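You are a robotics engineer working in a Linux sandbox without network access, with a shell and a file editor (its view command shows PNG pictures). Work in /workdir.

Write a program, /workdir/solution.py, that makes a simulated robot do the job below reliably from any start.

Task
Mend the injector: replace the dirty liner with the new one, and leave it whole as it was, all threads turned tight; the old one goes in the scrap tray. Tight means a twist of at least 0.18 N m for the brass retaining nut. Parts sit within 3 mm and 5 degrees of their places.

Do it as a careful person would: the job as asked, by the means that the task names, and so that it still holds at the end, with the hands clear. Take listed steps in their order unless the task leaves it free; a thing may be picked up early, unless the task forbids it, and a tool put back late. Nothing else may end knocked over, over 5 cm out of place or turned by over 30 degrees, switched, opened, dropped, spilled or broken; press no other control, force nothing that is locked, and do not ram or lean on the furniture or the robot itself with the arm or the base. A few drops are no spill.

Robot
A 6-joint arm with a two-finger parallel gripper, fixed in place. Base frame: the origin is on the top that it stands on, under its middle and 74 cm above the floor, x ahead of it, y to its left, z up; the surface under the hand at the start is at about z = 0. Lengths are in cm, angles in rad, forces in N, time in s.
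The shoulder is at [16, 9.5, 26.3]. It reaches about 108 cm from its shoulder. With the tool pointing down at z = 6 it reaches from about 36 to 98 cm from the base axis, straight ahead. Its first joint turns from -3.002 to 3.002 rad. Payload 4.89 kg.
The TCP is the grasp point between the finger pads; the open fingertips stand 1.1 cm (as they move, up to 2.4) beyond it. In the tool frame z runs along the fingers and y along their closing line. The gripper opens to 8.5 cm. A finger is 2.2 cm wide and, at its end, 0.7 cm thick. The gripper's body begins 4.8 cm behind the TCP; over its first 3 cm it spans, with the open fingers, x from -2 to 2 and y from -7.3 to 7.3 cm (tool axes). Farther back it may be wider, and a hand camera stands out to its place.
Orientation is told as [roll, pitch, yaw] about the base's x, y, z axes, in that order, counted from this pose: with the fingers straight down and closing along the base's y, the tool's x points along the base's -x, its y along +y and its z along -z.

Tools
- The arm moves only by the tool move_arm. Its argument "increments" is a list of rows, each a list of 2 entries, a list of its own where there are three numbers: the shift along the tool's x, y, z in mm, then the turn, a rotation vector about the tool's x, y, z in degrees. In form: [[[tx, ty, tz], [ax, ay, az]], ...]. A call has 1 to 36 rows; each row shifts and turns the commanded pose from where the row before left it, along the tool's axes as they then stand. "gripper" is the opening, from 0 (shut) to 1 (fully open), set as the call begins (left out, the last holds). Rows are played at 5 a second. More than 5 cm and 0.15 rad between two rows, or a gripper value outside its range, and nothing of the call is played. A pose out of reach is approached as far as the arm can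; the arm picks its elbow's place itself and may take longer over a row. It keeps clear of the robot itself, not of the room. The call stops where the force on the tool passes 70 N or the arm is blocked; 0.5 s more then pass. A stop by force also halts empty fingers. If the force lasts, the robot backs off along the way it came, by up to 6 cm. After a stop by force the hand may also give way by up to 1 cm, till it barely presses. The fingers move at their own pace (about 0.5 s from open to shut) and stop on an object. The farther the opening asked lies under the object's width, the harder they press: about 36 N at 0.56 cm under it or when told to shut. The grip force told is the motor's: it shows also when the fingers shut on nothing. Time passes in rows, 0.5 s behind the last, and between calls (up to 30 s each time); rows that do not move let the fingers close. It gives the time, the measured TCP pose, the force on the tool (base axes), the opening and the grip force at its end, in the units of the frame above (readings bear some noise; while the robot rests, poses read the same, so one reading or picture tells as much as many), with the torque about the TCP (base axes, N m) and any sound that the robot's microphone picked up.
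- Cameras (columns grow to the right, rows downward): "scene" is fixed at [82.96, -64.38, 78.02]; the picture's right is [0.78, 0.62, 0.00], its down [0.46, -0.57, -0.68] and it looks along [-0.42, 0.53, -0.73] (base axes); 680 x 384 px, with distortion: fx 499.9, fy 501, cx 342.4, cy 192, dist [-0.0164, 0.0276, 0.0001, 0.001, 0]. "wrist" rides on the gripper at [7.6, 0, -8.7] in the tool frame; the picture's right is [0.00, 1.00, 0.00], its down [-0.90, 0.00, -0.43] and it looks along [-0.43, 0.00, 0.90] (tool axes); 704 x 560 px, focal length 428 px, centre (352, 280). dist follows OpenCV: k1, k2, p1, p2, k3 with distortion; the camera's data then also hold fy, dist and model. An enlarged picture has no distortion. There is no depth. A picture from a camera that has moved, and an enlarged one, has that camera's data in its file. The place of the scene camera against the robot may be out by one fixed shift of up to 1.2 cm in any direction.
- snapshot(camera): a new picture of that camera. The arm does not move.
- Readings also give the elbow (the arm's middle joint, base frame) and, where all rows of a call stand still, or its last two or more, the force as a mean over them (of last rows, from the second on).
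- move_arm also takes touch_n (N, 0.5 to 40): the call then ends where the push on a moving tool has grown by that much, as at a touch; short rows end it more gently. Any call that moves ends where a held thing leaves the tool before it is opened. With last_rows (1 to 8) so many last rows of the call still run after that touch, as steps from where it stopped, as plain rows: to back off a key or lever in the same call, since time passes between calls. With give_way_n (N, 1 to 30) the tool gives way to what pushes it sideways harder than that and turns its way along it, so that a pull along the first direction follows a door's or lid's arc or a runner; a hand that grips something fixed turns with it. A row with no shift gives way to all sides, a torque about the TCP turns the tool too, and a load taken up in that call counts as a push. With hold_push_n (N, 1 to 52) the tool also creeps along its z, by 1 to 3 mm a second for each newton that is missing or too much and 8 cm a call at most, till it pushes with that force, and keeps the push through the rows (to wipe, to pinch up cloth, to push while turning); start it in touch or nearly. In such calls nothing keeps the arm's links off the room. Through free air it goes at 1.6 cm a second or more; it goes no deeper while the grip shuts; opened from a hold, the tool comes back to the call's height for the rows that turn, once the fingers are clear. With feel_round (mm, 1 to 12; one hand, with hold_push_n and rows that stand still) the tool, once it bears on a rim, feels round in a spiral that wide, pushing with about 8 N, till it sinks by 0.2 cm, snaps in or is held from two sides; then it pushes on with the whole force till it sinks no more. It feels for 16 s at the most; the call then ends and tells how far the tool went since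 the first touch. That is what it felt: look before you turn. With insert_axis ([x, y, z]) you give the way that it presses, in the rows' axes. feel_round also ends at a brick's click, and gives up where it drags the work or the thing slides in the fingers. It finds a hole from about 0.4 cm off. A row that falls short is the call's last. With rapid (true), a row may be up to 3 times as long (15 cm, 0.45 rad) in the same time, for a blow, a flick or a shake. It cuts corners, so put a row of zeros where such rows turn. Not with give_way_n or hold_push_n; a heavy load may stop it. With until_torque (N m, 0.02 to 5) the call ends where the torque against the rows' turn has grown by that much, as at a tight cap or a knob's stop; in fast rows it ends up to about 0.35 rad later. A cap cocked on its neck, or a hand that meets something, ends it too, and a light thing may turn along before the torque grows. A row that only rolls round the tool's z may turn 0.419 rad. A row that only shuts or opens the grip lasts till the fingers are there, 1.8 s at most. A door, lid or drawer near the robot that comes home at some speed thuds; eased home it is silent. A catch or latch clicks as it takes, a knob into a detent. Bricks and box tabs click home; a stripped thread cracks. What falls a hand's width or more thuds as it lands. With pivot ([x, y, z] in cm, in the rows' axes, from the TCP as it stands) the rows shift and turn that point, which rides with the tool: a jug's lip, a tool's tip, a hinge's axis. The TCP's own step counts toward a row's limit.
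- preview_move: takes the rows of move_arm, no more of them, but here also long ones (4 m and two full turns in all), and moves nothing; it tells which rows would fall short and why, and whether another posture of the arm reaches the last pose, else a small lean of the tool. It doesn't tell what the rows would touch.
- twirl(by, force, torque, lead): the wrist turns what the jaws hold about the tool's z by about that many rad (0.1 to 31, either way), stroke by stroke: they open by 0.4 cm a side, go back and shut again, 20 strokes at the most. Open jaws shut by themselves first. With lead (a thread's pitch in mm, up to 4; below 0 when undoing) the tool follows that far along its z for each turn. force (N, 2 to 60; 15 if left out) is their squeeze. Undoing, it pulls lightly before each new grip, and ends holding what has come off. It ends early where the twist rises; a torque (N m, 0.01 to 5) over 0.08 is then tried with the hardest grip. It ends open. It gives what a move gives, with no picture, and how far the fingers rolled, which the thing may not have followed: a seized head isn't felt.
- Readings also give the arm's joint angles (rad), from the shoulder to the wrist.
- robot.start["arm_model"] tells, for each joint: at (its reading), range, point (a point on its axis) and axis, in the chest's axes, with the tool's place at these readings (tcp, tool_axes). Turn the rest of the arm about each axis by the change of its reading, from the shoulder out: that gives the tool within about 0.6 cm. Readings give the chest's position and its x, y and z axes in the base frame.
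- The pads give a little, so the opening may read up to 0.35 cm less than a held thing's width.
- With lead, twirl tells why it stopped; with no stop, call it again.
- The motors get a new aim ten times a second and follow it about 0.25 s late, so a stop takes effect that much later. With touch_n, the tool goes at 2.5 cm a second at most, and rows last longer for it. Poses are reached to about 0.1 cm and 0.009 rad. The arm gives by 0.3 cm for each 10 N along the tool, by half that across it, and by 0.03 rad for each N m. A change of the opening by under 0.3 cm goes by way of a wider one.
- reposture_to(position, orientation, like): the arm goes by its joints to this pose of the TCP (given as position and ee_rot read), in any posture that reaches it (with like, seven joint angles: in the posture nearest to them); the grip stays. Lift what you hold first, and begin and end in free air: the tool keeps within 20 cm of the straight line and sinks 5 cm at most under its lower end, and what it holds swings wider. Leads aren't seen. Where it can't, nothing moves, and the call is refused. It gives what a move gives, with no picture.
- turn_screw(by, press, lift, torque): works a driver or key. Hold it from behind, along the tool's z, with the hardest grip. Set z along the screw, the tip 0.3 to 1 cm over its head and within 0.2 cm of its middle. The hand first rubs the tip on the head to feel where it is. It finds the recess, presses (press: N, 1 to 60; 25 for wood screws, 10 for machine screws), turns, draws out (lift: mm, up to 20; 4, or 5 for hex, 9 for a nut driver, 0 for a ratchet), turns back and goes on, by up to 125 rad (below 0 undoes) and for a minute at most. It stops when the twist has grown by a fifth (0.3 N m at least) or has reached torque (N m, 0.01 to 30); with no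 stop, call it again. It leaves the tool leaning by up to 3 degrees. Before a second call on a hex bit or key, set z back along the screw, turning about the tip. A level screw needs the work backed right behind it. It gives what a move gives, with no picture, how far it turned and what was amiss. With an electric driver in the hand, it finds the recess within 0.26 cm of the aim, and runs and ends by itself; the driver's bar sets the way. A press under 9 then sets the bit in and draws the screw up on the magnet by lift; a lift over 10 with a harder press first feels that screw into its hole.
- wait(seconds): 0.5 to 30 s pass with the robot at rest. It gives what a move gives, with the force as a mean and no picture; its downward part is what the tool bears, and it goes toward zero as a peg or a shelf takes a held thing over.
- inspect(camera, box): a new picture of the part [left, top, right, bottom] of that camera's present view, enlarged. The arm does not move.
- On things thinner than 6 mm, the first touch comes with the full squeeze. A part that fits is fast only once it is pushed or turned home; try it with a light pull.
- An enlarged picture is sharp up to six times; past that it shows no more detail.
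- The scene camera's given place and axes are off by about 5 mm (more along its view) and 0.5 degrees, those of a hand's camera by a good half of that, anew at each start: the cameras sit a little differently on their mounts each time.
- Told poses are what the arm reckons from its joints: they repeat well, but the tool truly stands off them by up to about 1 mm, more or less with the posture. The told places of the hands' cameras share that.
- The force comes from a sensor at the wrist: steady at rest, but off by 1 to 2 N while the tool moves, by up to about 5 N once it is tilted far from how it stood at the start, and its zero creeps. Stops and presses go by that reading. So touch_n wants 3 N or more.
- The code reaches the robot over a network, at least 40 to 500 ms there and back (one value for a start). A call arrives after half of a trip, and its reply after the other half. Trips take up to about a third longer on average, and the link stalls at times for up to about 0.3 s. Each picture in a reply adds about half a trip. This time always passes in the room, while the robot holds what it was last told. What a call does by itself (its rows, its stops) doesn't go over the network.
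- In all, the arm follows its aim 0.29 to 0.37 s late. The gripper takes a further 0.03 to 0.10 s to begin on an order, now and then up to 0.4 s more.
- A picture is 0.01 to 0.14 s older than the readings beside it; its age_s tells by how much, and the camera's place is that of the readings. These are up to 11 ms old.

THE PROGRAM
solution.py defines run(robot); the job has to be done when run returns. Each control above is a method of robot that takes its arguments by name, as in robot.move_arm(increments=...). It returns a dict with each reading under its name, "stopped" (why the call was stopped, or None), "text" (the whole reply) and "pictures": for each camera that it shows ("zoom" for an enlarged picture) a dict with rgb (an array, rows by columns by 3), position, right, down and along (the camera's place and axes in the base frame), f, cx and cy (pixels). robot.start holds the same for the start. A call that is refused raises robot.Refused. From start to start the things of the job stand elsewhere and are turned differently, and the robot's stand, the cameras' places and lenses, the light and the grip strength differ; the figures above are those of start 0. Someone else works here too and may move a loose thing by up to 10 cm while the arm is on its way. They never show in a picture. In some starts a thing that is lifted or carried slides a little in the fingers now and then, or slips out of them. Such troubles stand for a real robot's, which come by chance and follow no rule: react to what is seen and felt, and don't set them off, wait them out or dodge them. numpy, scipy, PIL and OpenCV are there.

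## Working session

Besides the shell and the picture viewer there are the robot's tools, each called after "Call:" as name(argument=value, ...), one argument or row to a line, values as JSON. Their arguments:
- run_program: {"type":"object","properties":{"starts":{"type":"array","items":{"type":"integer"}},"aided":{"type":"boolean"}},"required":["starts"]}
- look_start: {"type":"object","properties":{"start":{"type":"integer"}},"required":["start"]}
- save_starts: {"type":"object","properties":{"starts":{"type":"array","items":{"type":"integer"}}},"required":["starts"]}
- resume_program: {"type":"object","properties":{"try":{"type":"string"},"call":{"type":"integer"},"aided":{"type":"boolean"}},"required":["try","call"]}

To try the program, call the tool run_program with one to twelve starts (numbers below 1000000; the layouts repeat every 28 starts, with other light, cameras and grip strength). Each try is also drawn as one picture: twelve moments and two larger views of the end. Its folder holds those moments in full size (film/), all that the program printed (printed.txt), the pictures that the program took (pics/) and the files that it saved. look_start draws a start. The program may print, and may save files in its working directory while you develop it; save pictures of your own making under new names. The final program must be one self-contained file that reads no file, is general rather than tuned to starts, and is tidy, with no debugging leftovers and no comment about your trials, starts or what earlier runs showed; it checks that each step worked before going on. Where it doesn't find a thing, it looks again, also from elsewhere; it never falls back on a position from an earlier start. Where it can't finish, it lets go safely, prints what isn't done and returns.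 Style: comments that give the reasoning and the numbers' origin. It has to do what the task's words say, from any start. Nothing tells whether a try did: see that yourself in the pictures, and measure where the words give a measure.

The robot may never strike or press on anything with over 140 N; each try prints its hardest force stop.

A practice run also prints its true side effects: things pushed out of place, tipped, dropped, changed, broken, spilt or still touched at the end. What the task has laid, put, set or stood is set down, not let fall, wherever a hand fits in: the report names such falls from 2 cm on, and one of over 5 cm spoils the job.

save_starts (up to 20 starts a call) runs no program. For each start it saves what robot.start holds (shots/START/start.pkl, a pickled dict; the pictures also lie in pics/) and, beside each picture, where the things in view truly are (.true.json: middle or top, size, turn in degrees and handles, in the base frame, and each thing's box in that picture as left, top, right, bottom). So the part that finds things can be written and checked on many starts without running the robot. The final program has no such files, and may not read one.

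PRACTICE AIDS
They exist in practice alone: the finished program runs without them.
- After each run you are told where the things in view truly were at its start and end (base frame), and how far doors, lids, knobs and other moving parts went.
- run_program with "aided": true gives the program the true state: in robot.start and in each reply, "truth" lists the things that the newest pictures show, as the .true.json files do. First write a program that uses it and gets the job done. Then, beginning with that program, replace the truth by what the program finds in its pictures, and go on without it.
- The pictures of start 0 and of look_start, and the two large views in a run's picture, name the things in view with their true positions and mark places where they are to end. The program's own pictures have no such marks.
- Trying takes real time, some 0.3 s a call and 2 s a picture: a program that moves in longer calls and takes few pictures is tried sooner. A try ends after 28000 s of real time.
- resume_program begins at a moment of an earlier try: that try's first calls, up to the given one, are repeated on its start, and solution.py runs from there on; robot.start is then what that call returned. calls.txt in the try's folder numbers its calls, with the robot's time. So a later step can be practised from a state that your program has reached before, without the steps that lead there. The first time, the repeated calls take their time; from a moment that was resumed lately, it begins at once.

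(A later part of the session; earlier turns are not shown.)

View /workdir/my/scene_0.jpg

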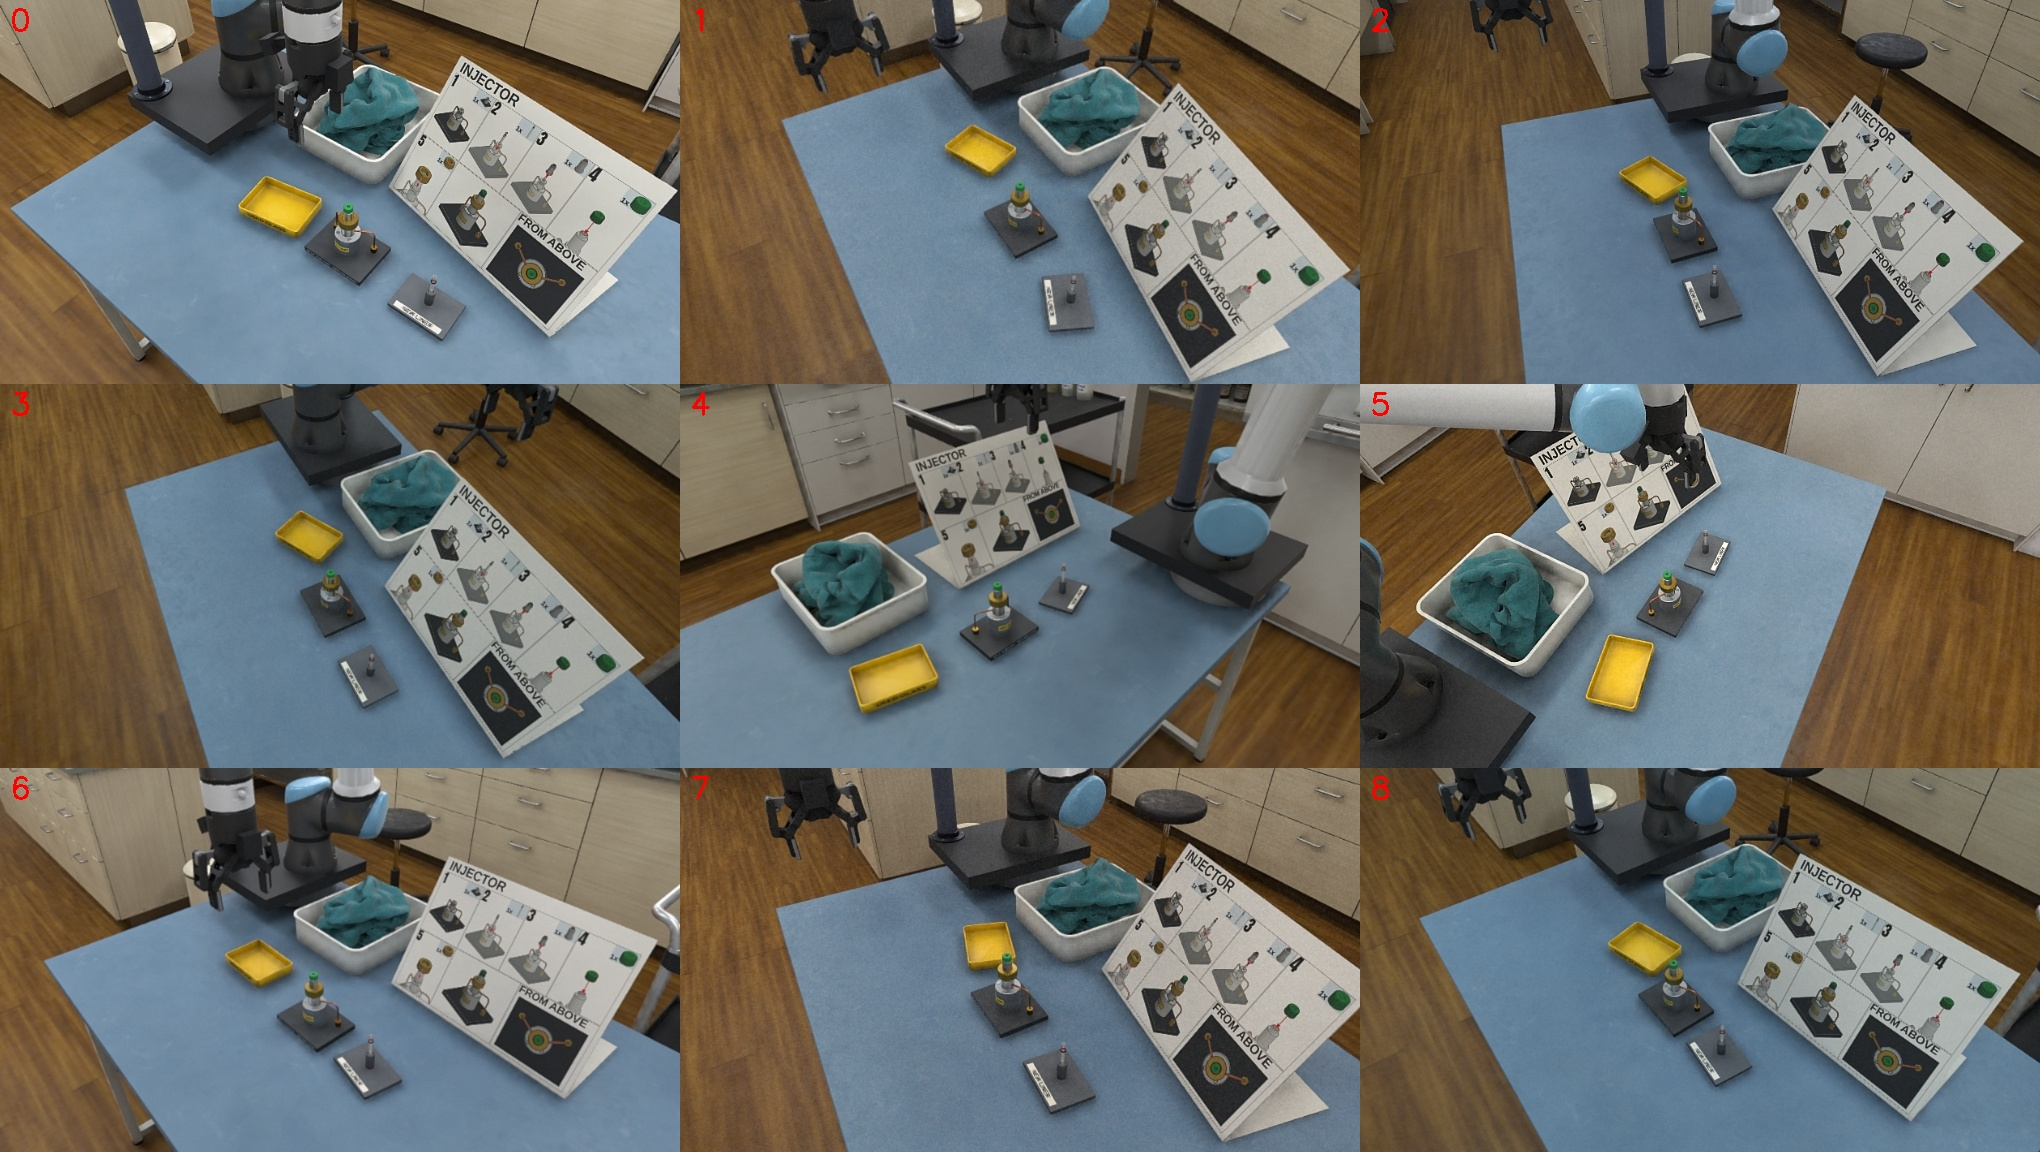

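View /workdir/my/scene_1.jpg

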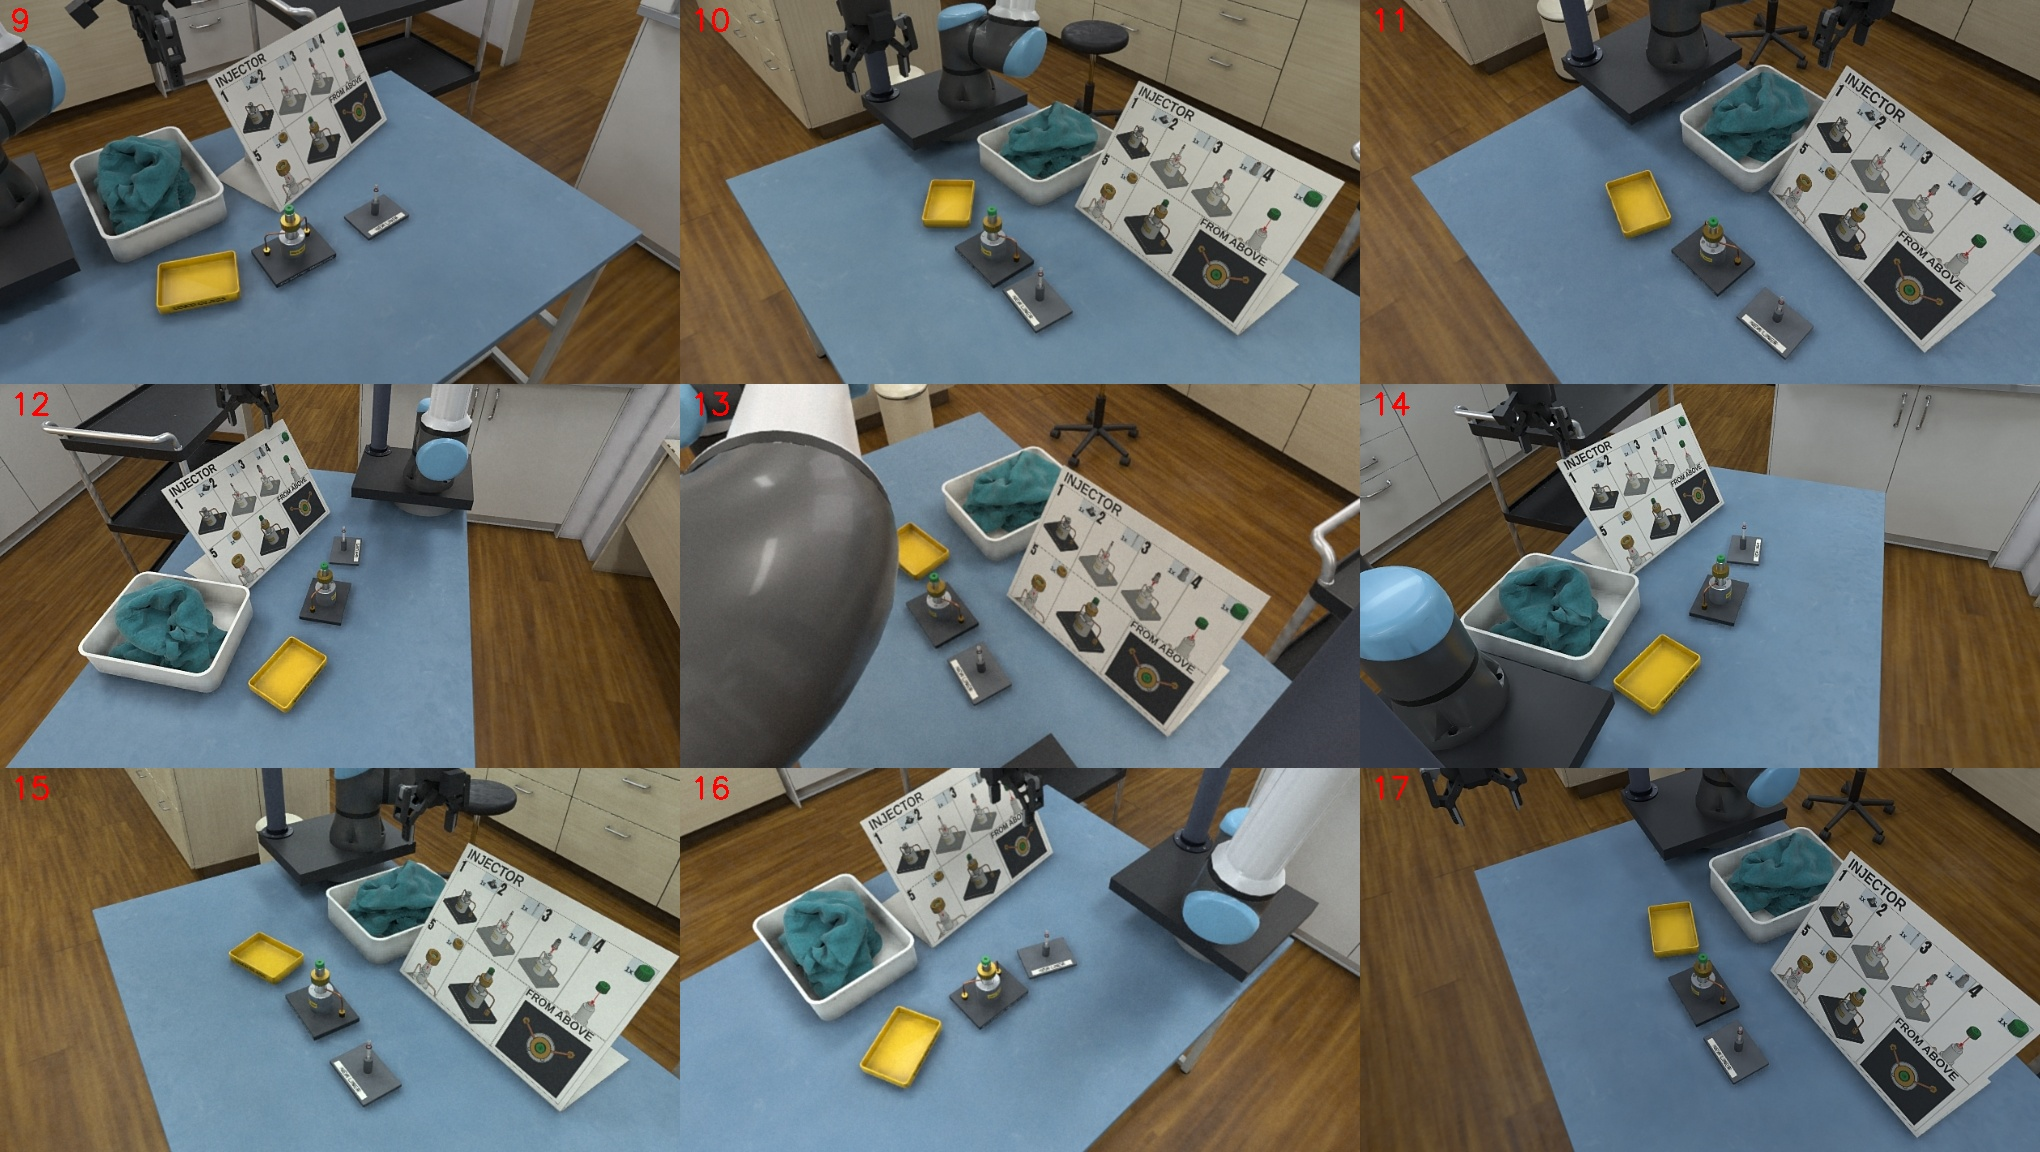

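View /workdir/my/scene_2.jpg

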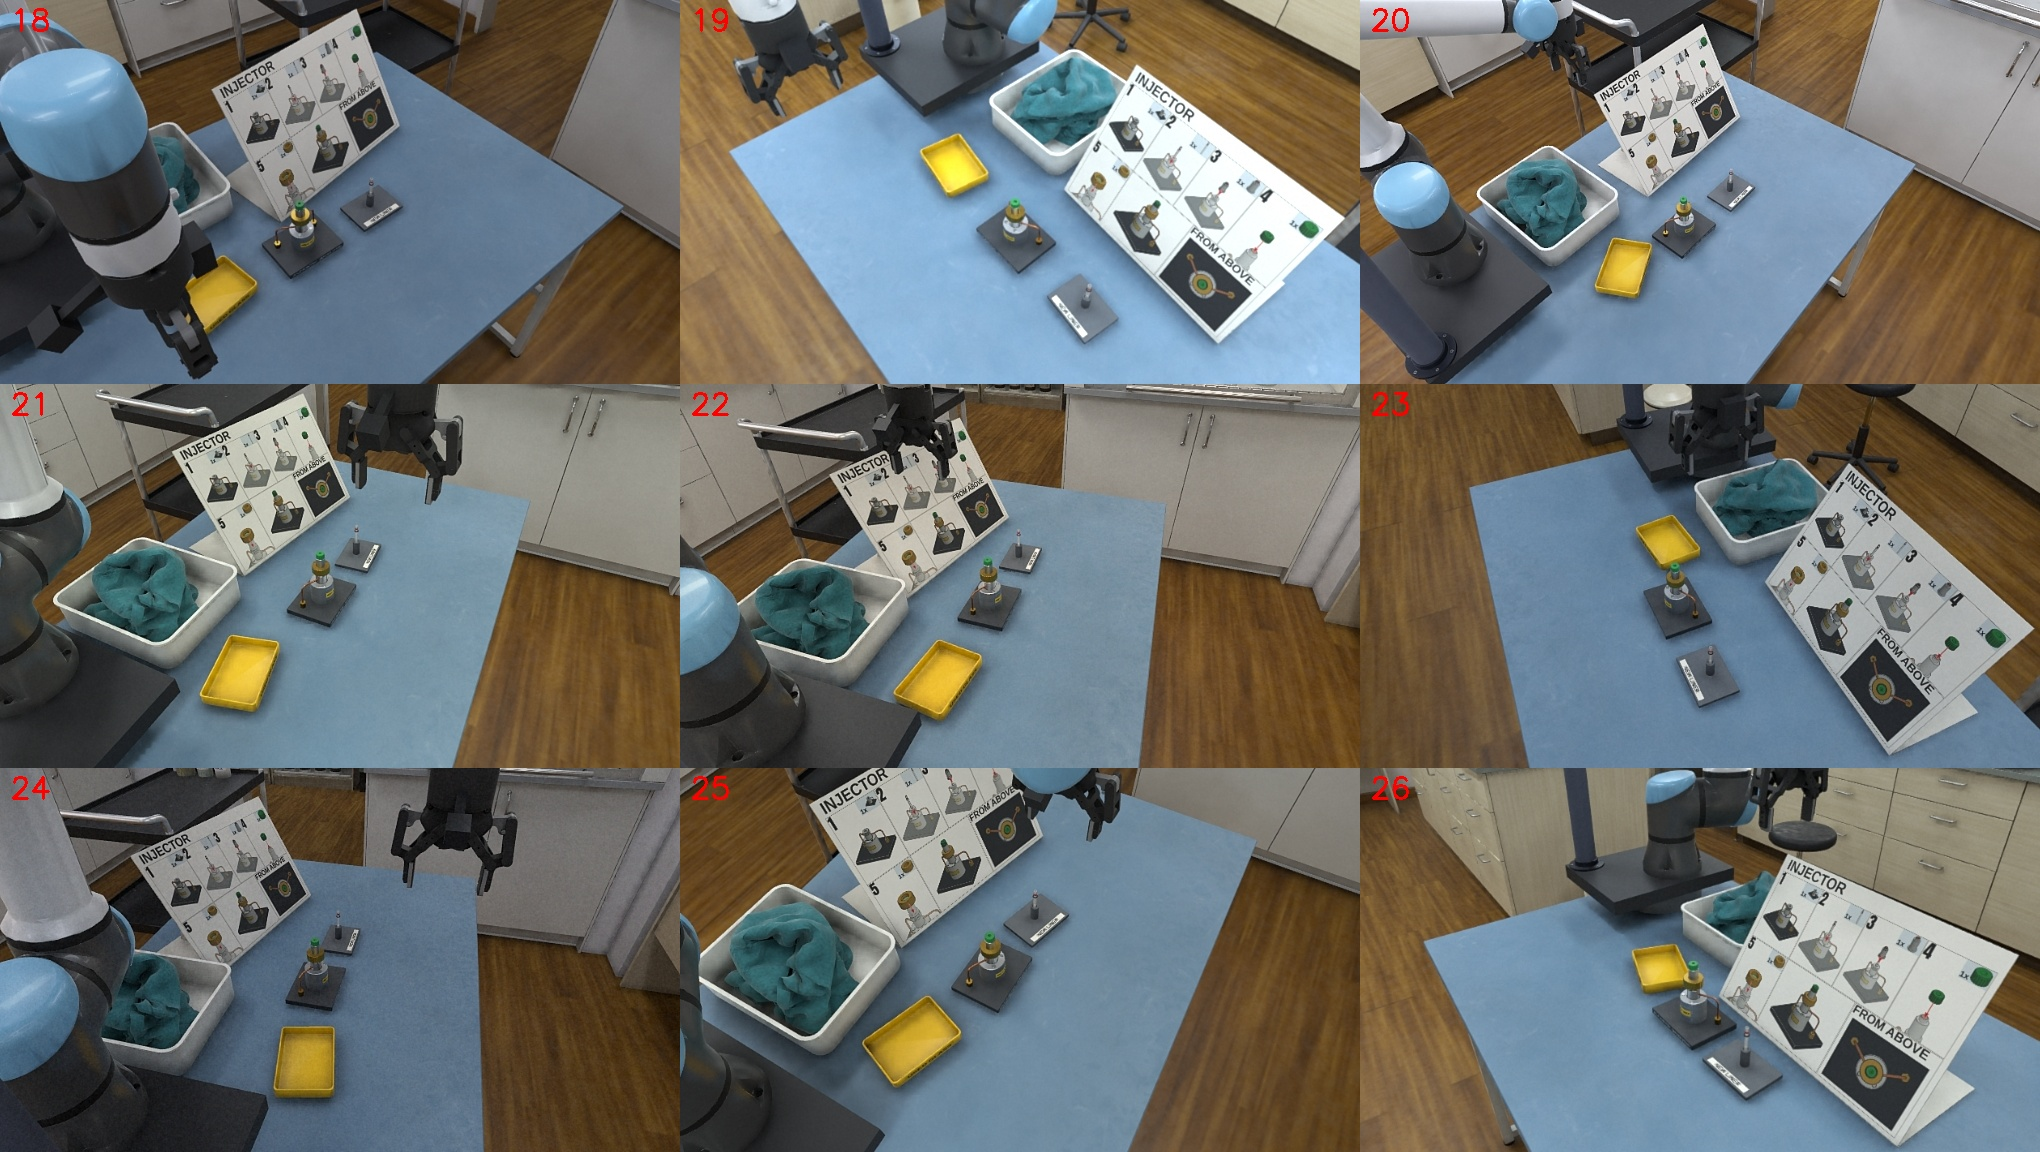

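```bash
cd /workdir; cat > solution.py <<'E'
import numpy as np
from scipy.spatial.transform import Rotation as Rot
R0=np.diag([-1.,1.,-1.])
def run(robot):
    for box in ([385,50,680,340],[390,80,520,200],[480,110,610,220],[550,160,680,270],[385,150,510,260],[480,210,600,330],[305,195,395,290],[390,265,470,345]):
        r=robot.inspect(camera='scene',box=box)
        print(r['text'])
        print({k:(v if k!='rgb' else v.shape) for k,v in r['pictures']['zoom'].items()})
    for box in ([300,200,420,320],[310,340,410,460]):
        r=robot.inspect(camera='wrist',box=box)
        print({k:(v if k!='rgb' else v.shape) for k,v in r['pictures']['zoom'].items()})
    r=robot.move_arm(increments=[[[0,0,0],[0,0,0]]])
    print(r['text']); print(list(r), list(r['pictures']))
    r=robot.move_arm(increments=[[[0,0,0],[0,0,5]]]*4)
    print(r['text'])
    r=robot.move_arm(increments=[[[0,0,0],[5,0,0]]]*4)
    print(r['text'])
    print(r['pictures']['wrist']['right'],r['pictures']['wrist']['down'],r['pictures']['wrist']['along'])
    r=robot.preview_move(increments=[[[0,0,0],[0,0,90]]]*4)
    print(r)
    print(dir(robot))
E
```

```text
(no output)
```

Call:
run_program(
  starts=[0],
  aided=true,
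)

```text
start 0: the program crashed; ended at 5 s after 13 calls; force stops 0; side effects: none; picture: runs/003_start0/film.png
truly, at the start (base frame, cm): new liner middle [67.0, -19.4, 4.9], turned 0.0 degrees; septum head middle [49.0, -19.0, 10.6], turned 0.0 degrees; green septum cap middle [49.0, -19.0, 12.3], turned 0.0 degrees; brass retaining nut middle [49.0, -19.0, 9.1], turned 0.0 degrees; inj scrap top [32.1, -19.4, 0.4], turned 10.0 degrees; injector stand middle [49.0, -19.0, 4.4], turned 0.0 degrees; scrap tray middle [32.1, -19.4, 1.2], turned 10.0 degrees; liner board middle [67.0, -20.0, 2.2], turned 0.0 degrees; injector leaflet middle [68.6, 2.7, 13.3], turned -16.0 degrees; teal t-shirt middle [30.9, 10.8, 5.4], its own corners (two of the hem, then the upper outer ends) [[22.7, 13.8, 0.6], [26.1, 12.0, 0.5], [23.2, 6.0, 3.0], [23.5, 6.1, 0.5]], the middle of its top edge [33.4, 11.2, 9.6], 11% lying open; white laundry tub middle [32.0, 11.0, 3.8], turned 0.0 degrees
truly, at the end (base frame, cm): new liner middle [67.0, -19.4, 4.9], turned 0.0 degrees; septum head middle [49.0, -19.0, 10.6], turned 0.0 degrees; green septum cap middle [49.0, -19.0, 12.3], turned 0.0 degrees; brass retaining nut middle [49.0, -19.0, 9.1], turned 0.0 degrees; inj scrap top [32.1, -19.4, 0.4], turned 10.0 degrees; injector stand middle [49.0, -19.0, 4.4], turned 0.0 degrees; scrap tray middle [32.1, -19.4, 1.2], turned 10.0 degrees; liner board middle [67.0, -20.0, 2.2], turned 0.0 degrees; injector leaflet middle [68.6, 2.7, 13.3], turned -16.0 degrees; teal t-shirt middle [30.9, 10.8, 5.4], its own corners (two of the hem, then the upper outer ends) [[22.7, 13.8, 0.6], [26.1, 12.0, 0.5], [23.2, 6.0, 3.0], [23.5, 6.1, 0.5]], the middle of its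 top edge [33.4, 11.2, 9.6], 11% lying open; white laundry tub middle [32.0, 11.0, 3.8], turned 0.0 degrees
rray([ 35.78, -19.65,  37.8 ]), 'right': array([3.e-03, 1.e+00, 1.e-04]), 'down': array([ 0.9024, -0.0028,  0.4308]), 'along': array([ 0.4308, -0.0012, -0.9024]), 'f': 1995.7, 'cx': 314.7, 'cy': 373.3, 'age_s': 0.123, 'rgb': (560, 704, 3)}
{'position': array([ 35.78, -19.65,  37.8 ]), 'right': array([3.1e-03, 1.0e+00, 1.0e-04]), 'down': array([ 0.9024, -0.0028,  0.4308]), 'along': array([ 0.4308, -0.0013, -0.9024]), 'f': 1995.7, 'cx': 314.7, 'cy': -280.0, 'age_s': 0.11, 'rgb': (560, 704, 3)}
time_s: 2.0
position: [43.34, -19.7, 29.09]
ee_rot: [0.0, -0.002, -0.005]
contact_force: [0.0, -0.3, 0.0]
mean force: [0.18, -0.16, 0.12]
wrist_torque: [0.04, 0.0, 0.02]
finger_gap: 8.51
grasp_force: 0.1
joint angles: [-0.808, -0.145, 0.0, 2.11, 1.967, 1.571, -0.805]
elbow: [2.18, 4.89, 68.41]
joints allow a turn about the tool's z of: [3.84, -2.094]
chest position: [0.01, 0.01, 26.31]
chest axes: [[1.0, 0.0, 0.0], [0.0, 1.0, 0.0], [0.0, 0.0, 1.0]]
['stopped', 'text', 'time_s', 'position', 'ee_rot', 'contact_force', 'mean force', 'wrist_torque', 'finger_gap', 'grasp_force', 'joint angles', 'elbow', "joints allow a turn about the tool's z of", 'chest position', 'chest axes', 'truth', 'pictures'] []
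time_s: 3.5
position: [43.35, -19.7, 29.09]
ee_rot: [0.0, -0.001, -0.352]
contact_force: [0.1, -0.2, 0.2]
wrist_torque: [0.04, 0.02, 0.0]
finger_gap: 8.51
grasp_force: 0.1
joint angles: [-0.808, -0.145, 0.0, 2.11, 1.967, 1.571, -0.456]
elbow: [2.29, 4.9, 68.38]
joints allow a turn about the tool's z of: [3.491, -2.443]
chest position: [0.01, 0.01, 26.31]
chest axes: [[1.0, 0.0, 0.0], [0.0, 1.0, 0.0], [0.0, 0.0, 1.0]]
time_s: 5.0
position: [43.38, -19.67, 29.07]
ee_rot: [-0.349, -0.002, -0.354]
contact_force: [-0.2, 0.1, 0.8]
wrist_torque: [0.02, -0.08, -0.01]
finger_gap: 8.51
grasp_force: 0.0
joint angles: [-0.613, -0.124, 0.0, 2.161, 2.131, 1.908, -0.274]
elbow: [2.1, 3.6, 68.49]
joints allow a turn about the tool's z of: [3.316, -2.793]
chest position: [0.01, 0.01, 26.31]
chest axes: [[1.0, 0.0, 0.0], [0.0, 1.0, 0.0], [0.0, 0.0, 1.0]]
Traceback (most recent call last):
  File "solution.py", line 18, in run
    print(r['pictures']['wrist']['right'],r['pictures']['wrist']['down'],r['pictures']['wrist']['along'])
          ~~~~~~~~~~~~~^^^^^^^^^
KeyError: 'wrist'
```

```bash
cd /workdir; ls runs/003_start0 runs/003_start0/pics; cat runs/003_start0/calls.txt; head -c 1500 runs/003_start0/printed.txt; python3 -c "
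import cv2,glob,numpy as np
f=sorted(glob.glob('runs/003_start0/pics/*zoom*.png'))
print(f)
ims=[cv2.imread(x) for x in f]
print([i.shape for i in ims])
"
```

```text
runs/003_start0:
calls.txt
film
film.png
pics
printed.txt
solution.py

runs/003_start0/pics:
000_scene.json
000_scene.png
000_wrist.json
000_wrist.png
001_zoom.json
001_zoom.png
002_zoom.json
002_zoom.png
003_zoom.json
003_zoom.png
004_zoom.json
004_zoom.png
005_zoom.json
005_zoom.png
006_zoom.json
006_zoom.png
007_zoom.json
007_zoom.png
008_zoom.json
008_zoom.png
009_zoom.json
009_zoom.png
010_zoom.json
010_zoom.png
1 0.1 s inspect
2 0.2 s inspect
3 0.3 s inspect
4 0.4 s inspect
5 0.5 s inspect
6 0.6 s inspect
7 0.7 s inspect
8 0.8 s inspect
9 0.9 s inspect
10 1.0 s inspect
11 2.0 s move_arm
12 3.5 s move_arm
13 5.0 s move_arm
1.33 times; it has an f, cx and cy of its own
{'position': array([ 82.96, -64.38,  78.02]), 'right': array([0.7833, 0.6216, 0.    ]), 'down': array([ 0.4559, -0.5746, -0.6797]), 'along': array([-0.4225,  0.5325, -0.7335]), 'f': 663.9, 'cx': 223.1, 'cy': 188.4, 'age_s': 0.123, 'rgb': (385, 680, 3)}
3.21 times; it has an f, cx and cy of its own
{'position': array([ 82.96, -64.38,  78.02]), 'right': array([0.7833, 0.6216, 0.    ]), 'down': array([ 0.4559, -0.5746, -0.6797]), 'along': array([-0.4225,  0.5325, -0.7335]), 'f': 1604.9, 'cx': -21.8, 'cy': 359.3, 'age_s': 0.133, 'rgb': (385, 680, 3)}
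3.50 times; it has an f, cx and cy of its own
{'position': array([ 82.96, -64.38,  78.02]), 'right': array([0.7833, 0.6216, 0.    ]), 'down': array([ 0.4559, -0.5746, -0.6797]), 'along': array([-0.4225,  0.5325, -0.7335]), 'f': 1750.5, 'cx': -370.1, 'cy': 286.8, 'age_s': 0.109, 'rgb': (385, 680, 3)}
3.50 times; it has an f, cx and cy of its own
{'position': array([ 82.96, -64.38,  78.02]), 'right': array([0.7833, 0.6216, 0.    ]), 'down': array([ 0.4559, -0.5746, -0.6797]), 'along': array([-0.4225,  0.5325, -0.7335]), 'f': 1750.5, 'cx': -524.5, 'cy': 111.8, 'age_s': 0.109, 'rgb': (385, 680, 3)}
3.50 times; it has an f, cx and cy of its own
{'position': array([ 82.96, -64.38,  78.02]), 'right': array([0.7833, 0.6216, 0.    ]), 'down': array([ 0.4559, -0.5746, -0.6797]), 'along': array([-0.4225,  0.5325, -0.7335]), 'f': 1751.9, 'cx': -28.5, 'cy': 146.9, 'age_s': 0.119, 'rgb': (385, 680, 3)}['runs/003_start0/pics/001_zoom.png', 'runs/003_start0/pics/002_zoom.png', 'runs/003_start0/pics/003_zoom.png', 'runs/003_start0/pics/004_zoom.png', 'runs/003_start0/pics/005_zoom.png', 'runs/003_start0/pics/006_zoom.png', 'runs/003_start0/pics/007_zoom.png', 'runs/003_start0/pics/008_zoom.png', 'runs/003_start0/pics/009_zoom.png', 'runs/003_start0/pics/010_zoom.png']
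[(385, 680, 3), (385, 680, 3), (385, 680, 3), (385, 680, 3), (385, 680, 3), (385, 680, 3), (385, 680, 3), (385, 680, 3), (560, 704, 3), (560, 704, 3)]
```

```bash
cd /workdir; cat > mont.py <<'E'
import sys,cv2,numpy as np
# usage: mont.py out cols scale files...
out,cols,sc=sys.argv[1],int(sys.argv[2]),float(sys.argv[3])
ims=[]
for f in sys.argv[4:]:
    im=cv2.imread(f); im=cv2.resize(im,None,fx=sc,fy=sc,interpolation=cv2.INTER_AREA)
    p=f.split('/')
    cv2.putText(im,(p[-3][:14]+' ' if len(p)>3 else '')+p[-1][:-4],(4,14),0,.45,(0,0,255),1); ims.append(im)
h=max(i.shape[0] for i in ims); w=max(i.shape[1] for i in ims)
ims=[cv2.copyMakeBorder(i,0,h-i.shape[0],0,w-i.shape[1],0) for i in ims]
while len(ims)%cols: ims.append(ims[0]*0)
cv2.imwrite(out,np.vstack([np.hstack(ims[i:i+cols]) for i in range(0,len(ims),cols)]))
E
P=runs/003_start0/pics; python3 mont.py my/m.jpg 2 1 $P/00[2-7]_zoom.png; python3 mont.py my/m2.jpg 2 1 $P/009_zoom.png $P/010_zoom.png
```

```text
(no output)
```

View /workdir/my/m.jpg

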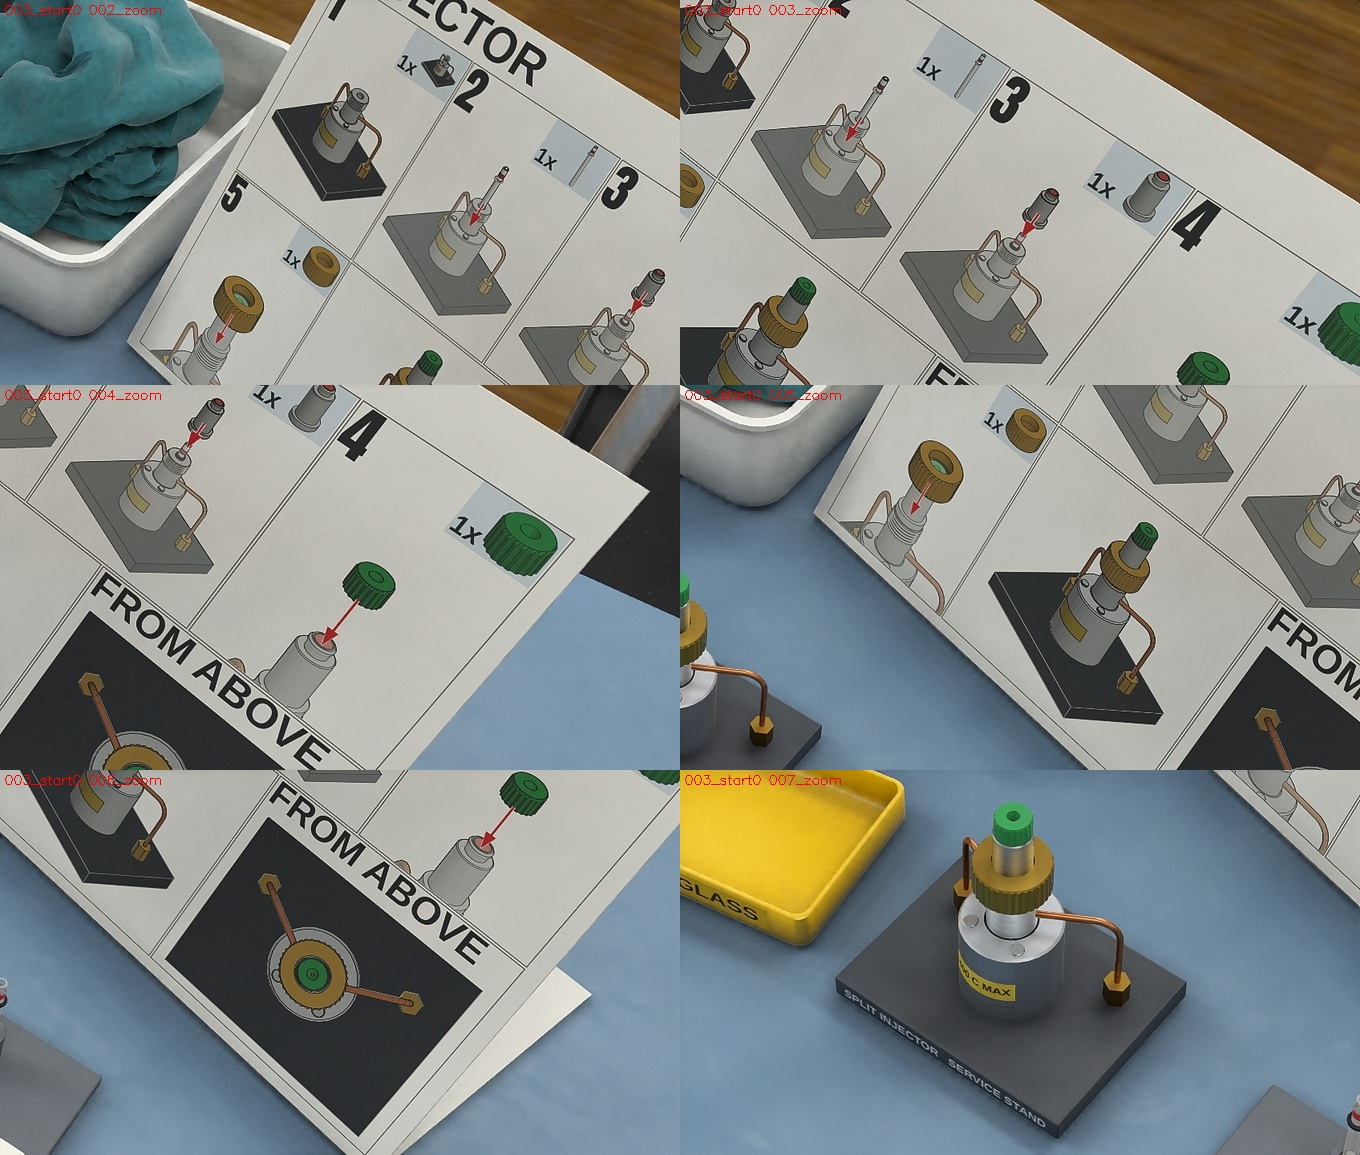

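View /workdir/my/m2.jpg

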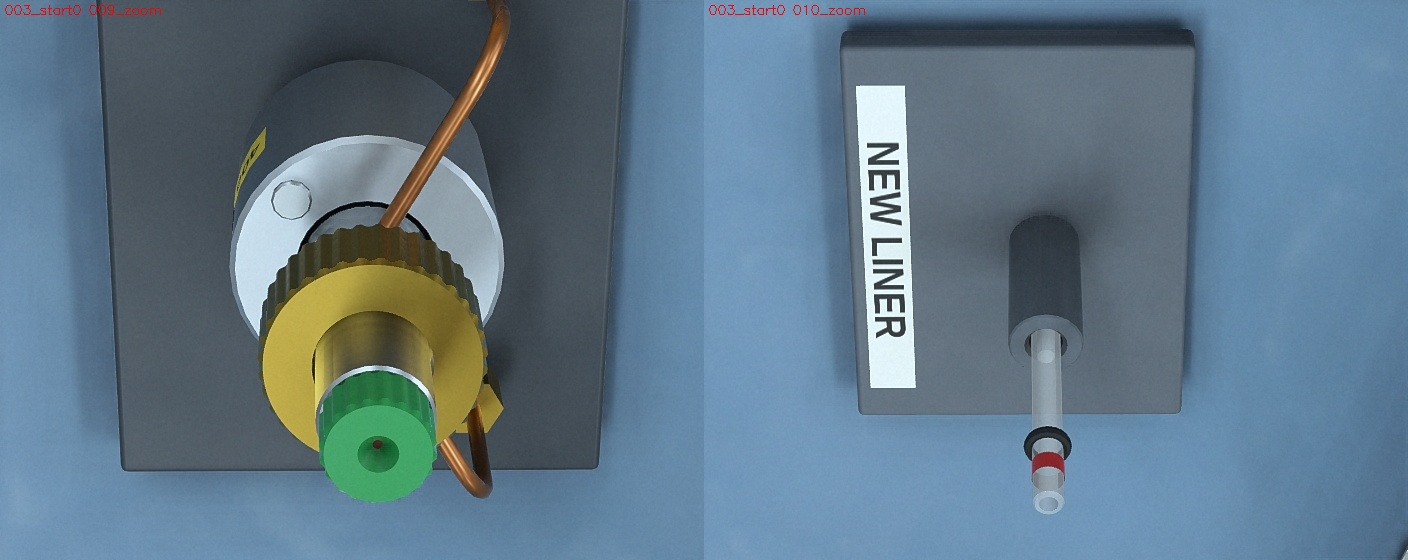

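```bash
cd /workdir; cat > xlib.py <<'E'
import numpy as np, cv2, pickle
from scipy.spatial.transform import Rotation as Rot
R0=np.diag([-1.,1.,-1.])
def down(yaw): return Rot.from_euler('z',yaw).as_matrix()@R0
class Arm:
    def __init__(s,robot):
        s.robot=robot; s.take(robot.start)
    def take(s,r):
        s.r=r; s.p=np.array(r['position'],float); s.R=Rot.from_euler('xyz',r['ee_rot']).as_matrix()@R0
        return r
    def show(s,tag=''):
        r=s.r
        print(tag,'t',r['time_s'],'p',r['position'],'rot',r['ee_rot'],'F',r.get('mean force',r['contact_force']),'T',r['wrist_torque'],'gap',r['finger_gap'],'gf',r['grasp_force'],'STOP' if r['stopped'] else '',r['stopped'] or '')
        ex=[l for l in r['text'].split('\n') if l.split(':')[0] not in ('time_s','position','ee_rot','contact_force','mean force','wrist_torque','finger_gap','grasp_force','joint angles','elbow','chest position','chest axes',"joints allow a turn about the tool's z of")]
        if ex: print('     ',ex)
    def rows(s,p,R,step=4.,turn=.13,p0=None,Rs=None):
        p0=s.p if p0 is None else p0; Rs=s.R if Rs is None else Rs
        rv=Rot.from_matrix(Rs.T@R).as_rotvec(); d=np.array(p)-p0
        n=max(1,int(np.ceil(max(np.linalg.norm(d)/step,np.linalg.norm(rv)/turn))))
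        out=[];Rk=Rs
        for i in range(n):
            out.append([(Rk.T@d*10/n).tolist(),np.degrees(rv/n).tolist()]); Rk=Rk@Rot.from_rotvec(rv/n).as_matrix()
        return out
    def go(s,p,R=None,step=4.,tag='',**kw):
        R=s.R if R is None else R
        rows=s.rows(p,R,step)
        for i in range(0,len(rows),36):
            s.take(s.robot.move_arm(increments=rows[i:i+36],**kw))
        s.show(f'go {tag} {np.round(p,2)}'); return s.r
    def still(s,n=2,tag='still',**kw):
        s.take(s.robot.move_arm(increments=[[[0,0,0],[0,0,0]]]*n,**kw)); s.show(tag); return s.r
    def grip(s,cm,n=3): return s.still(n,f'grip {cm}',gripper=cm/8.5)
    def cam(s):
        pos=s.p+s.R@np.array([7.6,0,-8.7])
        return dict(position=pos,right=s.R@np.array([0,1.,0]),down=s.R@np.array([-.902,0,-.431]),along=s.R@np.array([-.431,0,.902]),f=427.7,cx=352.,cy=280.)
    def zoom(s,P,size,camera='wrist'):
        c=s.cam() if camera=='wrist' else s.robot.start['pictures'].get('scene') or s.scene
        W,H=(704,560) if camera=='wrist' else (680,384)
        u,v,z=proj(c,P); h=max(size*c['f']/z/2,H/12); w=h*W/H
        u=np.clip(u,w,W-w); v=np.clip(v,h,H-h)
        return s.robot.inspect(camera=camera,box=[int(u-w),int(v-h),int(u+w),int(v+h)])['pictures']['zoom']
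def proj(c,P):
    d=np.array(P)-c['position']; z=d@c['along']
    return c['cx']+c['f']*(d@c['right'])/z,c['cy']+c['f']*(d@c['down'])/z,z
def truth(r,name):
    t=r['truth']
    t=t['things'] if isinstance(t,dict) else t
    for x in t:
        if x['name']==name: return x
E
cat > e1.py <<'E'
def run(robot):
    a=Arm(robot)
    print(type(robot.start['truth']))
    I=np.array([49,-19,0.]); L=np.array([67,-19.4,0])
    # side view: camera level, looking along +y ; tool pointing 25 deg below the level
    def sideR(az,el):
        z=np.array([np.cos(az)*np.cos(el),np.sin(az)*np.cos(el),-np.sin(el)])
        y=np.array([-np.sin(az),np.cos(az),0]); x=np.cross(y,z)
        return np.c_[x,y,z]
    for yaw in (0,np.pi/2,-np.pi/2):
        a.go(I+[0,0,18],down(yaw)); a.go(I+[0,0,18],down(yaw))
        a.zoom(I+[0,0,11],6)
        if yaw>0: a.go(I+[0,0,18],down(0))
    a.go(I+[0,0,25],down(0))
    a.go(I+[0,-10,25],down(np.pi/2))
    R=sideR(np.pi/2,np.radians(30))
    print(R)
    a.go(I+[0,-12,16],R)
    print(a.r['joint angles'])
    a.robot.snapshot(camera='wrist')
    a.zoom(I+[0,0,10],8)
    a.go(L+[0,-12,14],R)
    a.zoom(L+[0,0,6],8)
E
cat xlib.py e1.py > solution.py
```

```text
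(no output)
```

Call:
run_program(
  starts=[0],
  aided=true,
)

```text
start 0: the program ran to its end; ended at 26 s after 17 calls; force stops 0; side effects: none; picture: runs/004_start0/film.png
truly, at the start (base frame, cm): new liner middle [67.0, -19.4, 4.9], turned 0.0 degrees; septum head middle [49.0, -19.0, 10.6], turned 0.0 degrees; green septum cap middle [49.0, -19.0, 12.3], turned 0.0 degrees; brass retaining nut middle [49.0, -19.0, 9.1], turned 0.0 degrees; inj scrap top [32.1, -19.4, 0.4], turned 10.0 degrees; injector stand middle [49.0, -19.0, 4.4], turned 0.0 degrees; scrap tray middle [32.1, -19.4, 1.2], turned 10.0 degrees; liner board middle [67.0, -20.0, 2.2], turned 0.0 degrees; injector leaflet middle [68.6, 2.7, 13.3], turned -16.0 degrees; teal t-shirt middle [30.9, 10.8, 5.4], its own corners (two of the hem, then the upper outer ends) [[22.7, 13.8, 0.6], [26.1, 12.0, 0.5], [23.2, 6.0, 3.0], [23.5, 6.1, 0.5]], the middle of its top edge [33.4, 11.2, 9.6], 11% lying open; white laundry tub middle [32.0, 11.0, 3.8], turned 0.0 degrees
truly, at the end (base frame, cm): new liner middle [67.0, -19.4, 4.9], turned 0.0 degrees; septum head middle [49.0, -19.0, 10.6], turned 0.0 degrees; green septum cap middle [49.0, -19.0, 12.3], turned 0.0 degrees; brass retaining nut middle [49.0, -19.0, 9.1], turned 0.0 degrees; inj scrap top [32.1, -19.4, 0.4], turned 10.0 degrees; liner board middle [67.0, -20.0, 2.2], turned 0.0 degrees; injector stand middle [49.0, -19.0, 4.4], turned 0.0 degrees; injector leaflet middle [68.6, 2.7, 13.3], turned -16.0 degrees; scrap tray middle [32.1, -19.4, 1.2], turned 10.0 degrees
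<class 'list'>
go  [ 49. -19.  18.] t 1.5 p [48.98, -18.93, 18.02] rot [0.0, 0.002, -0.005] F [-0.1, -0.4, 0.1] T [0.05, -0.02, 0.02] gap 8.51 gf 0.0  
go  [ 49. -19.  18.] t 2.4 p [49.03, -19.02, 18.0] rot [0.0, 0.0, 0.003] F [0.1, -0.1, 0.4] T [0.02, 0.01, 0.02] gap 8.51 gf 0.0  
go  [ 49. -19.  18.] t 5.8 p [49.05, -19.03, 17.98] rot [-0.002, 0.0, 1.574] F [-0.1, -0.1, 0.3] T [0.01, -0.02, 0.01] gap 8.51 gf 0.2  
go  [ 49. -19.  18.] t 6.7 p [48.98, -19.08, 17.99] rot [-0.002, 0.0, 1.572] F [0.2, 0.0, 0.4] T [0.0, 0.03, 0.01] gap 8.51 gf 0.0  
go  [ 49. -19.  18.] t 10.1 p [48.95, -18.91, 17.99] rot [-0.002, 0.0, 0.0] F [0.2, 0.1, 0.2] T [-0.01, 0.02, 0.01] gap 8.51 gf 0.1  
go  [ 49. -19.  18.] t 13.4 p [49.03, -19.08, 18.03] rot [-0.003, 0.003, -1.573] F [0.4, -0.1, 0.0] T [0.01, 0.05, 0.01] gap 8.51 gf 0.1  
go  [ 49. -19.  18.] t 14.3 p [49.0, -19.0, 18.01] rot [-0.003, 0.003, -1.571] F [0.3, 0.1, 0.1] T [0.01, 0.03, 0.01] gap 8.51 gf 0.0  
go  [ 49. -19.  25.] t 17.7 p [48.99, -18.94, 25.01] rot [-0.003, -0.007, 0.002] F [-0.1, -0.4, -0.1] T [0.06, -0.01, 0.0] gap 8.51 gf 0.0  
go  [ 49. -29.  25.] t 21.0 p [48.98, -29.0, 25.03] rot [0.002, -0.002, 1.569] F [0.4, -0.1, 0.9] T [0.01, 0.06, 0.01] gap 8.51 gf 0.1  
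[[-3.06161700e-17 -1.00000000e+00  5.30287619e-17]
 [-5.00000000e-01  6.12323400e-17  8.66025404e-01]
 [-8.66025404e-01  0.00000000e+00 -5.00000000e-01]]
go  [ 49. -31.  16.] t 23.5 p [48.94, -31.08, 15.94] rot [-0.002, -1.042, 1.571] F [2.3, 0.4, -1.3] T [0.15, 0.24, 0.44] gap 8.51 gf 0.0  
[-1.08, 0.719, 0.0, 1.442, 1.175, 1.15, -2.878]
go  [ 67.  -31.4  14. ] t 26.4 p [67.02, -31.43, 14.03] rot [0.005, -1.051, 1.564] F [2.1, 0.4, -1.4] T [0.16, 0.24, 0.41] gap 8.51 gf 0.0
```

```bash
cd /workdir; P=runs/004_start0/pics; ls $P/*.png; python3 mont.py my/m.jpg 2 1 $P/001_zoom.png $P/004_wrist.png $P/005_zoom.png $P/006_zoom.png
```

```text
runs/004_start0/pics/000_scene.png
runs/004_start0/pics/000_wrist.png
runs/004_start0/pics/003_zoom.png
runs/004_start0/pics/007_zoom.png
runs/004_start0/pics/012_zoom.png
runs/004_start0/pics/017_wrist.png
runs/004_start0/pics/018_zoom.png
runs/004_start0/pics/021_zoom.png[ WARN:0@0.007] global loadsave.cpp:275 findDecoder imread_('runs/004_start0/pics/001_zoom.png'): can't open/read file: check file path/integrity
Traceback (most recent call last):
  File "/workdir/mont.py", line 6, in <module>
    im=cv2.imread(f); im=cv2.resize(im,None,fx=sc,fy=sc,interpolation=cv2.INTER_AREA)
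                         ~~~~~~~~~~^^^^^^^^^^^^^^^^^^^^^^^^^^^^^^^^^^^^^^^^^^^^^^^^^^
cv2.error: OpenCV(4.12.0) /io/opencv/modules/imgproc/src/resize.cpp:4208: error: (-215:Assertion failed) !ssize.empty() in function 'resize'
```

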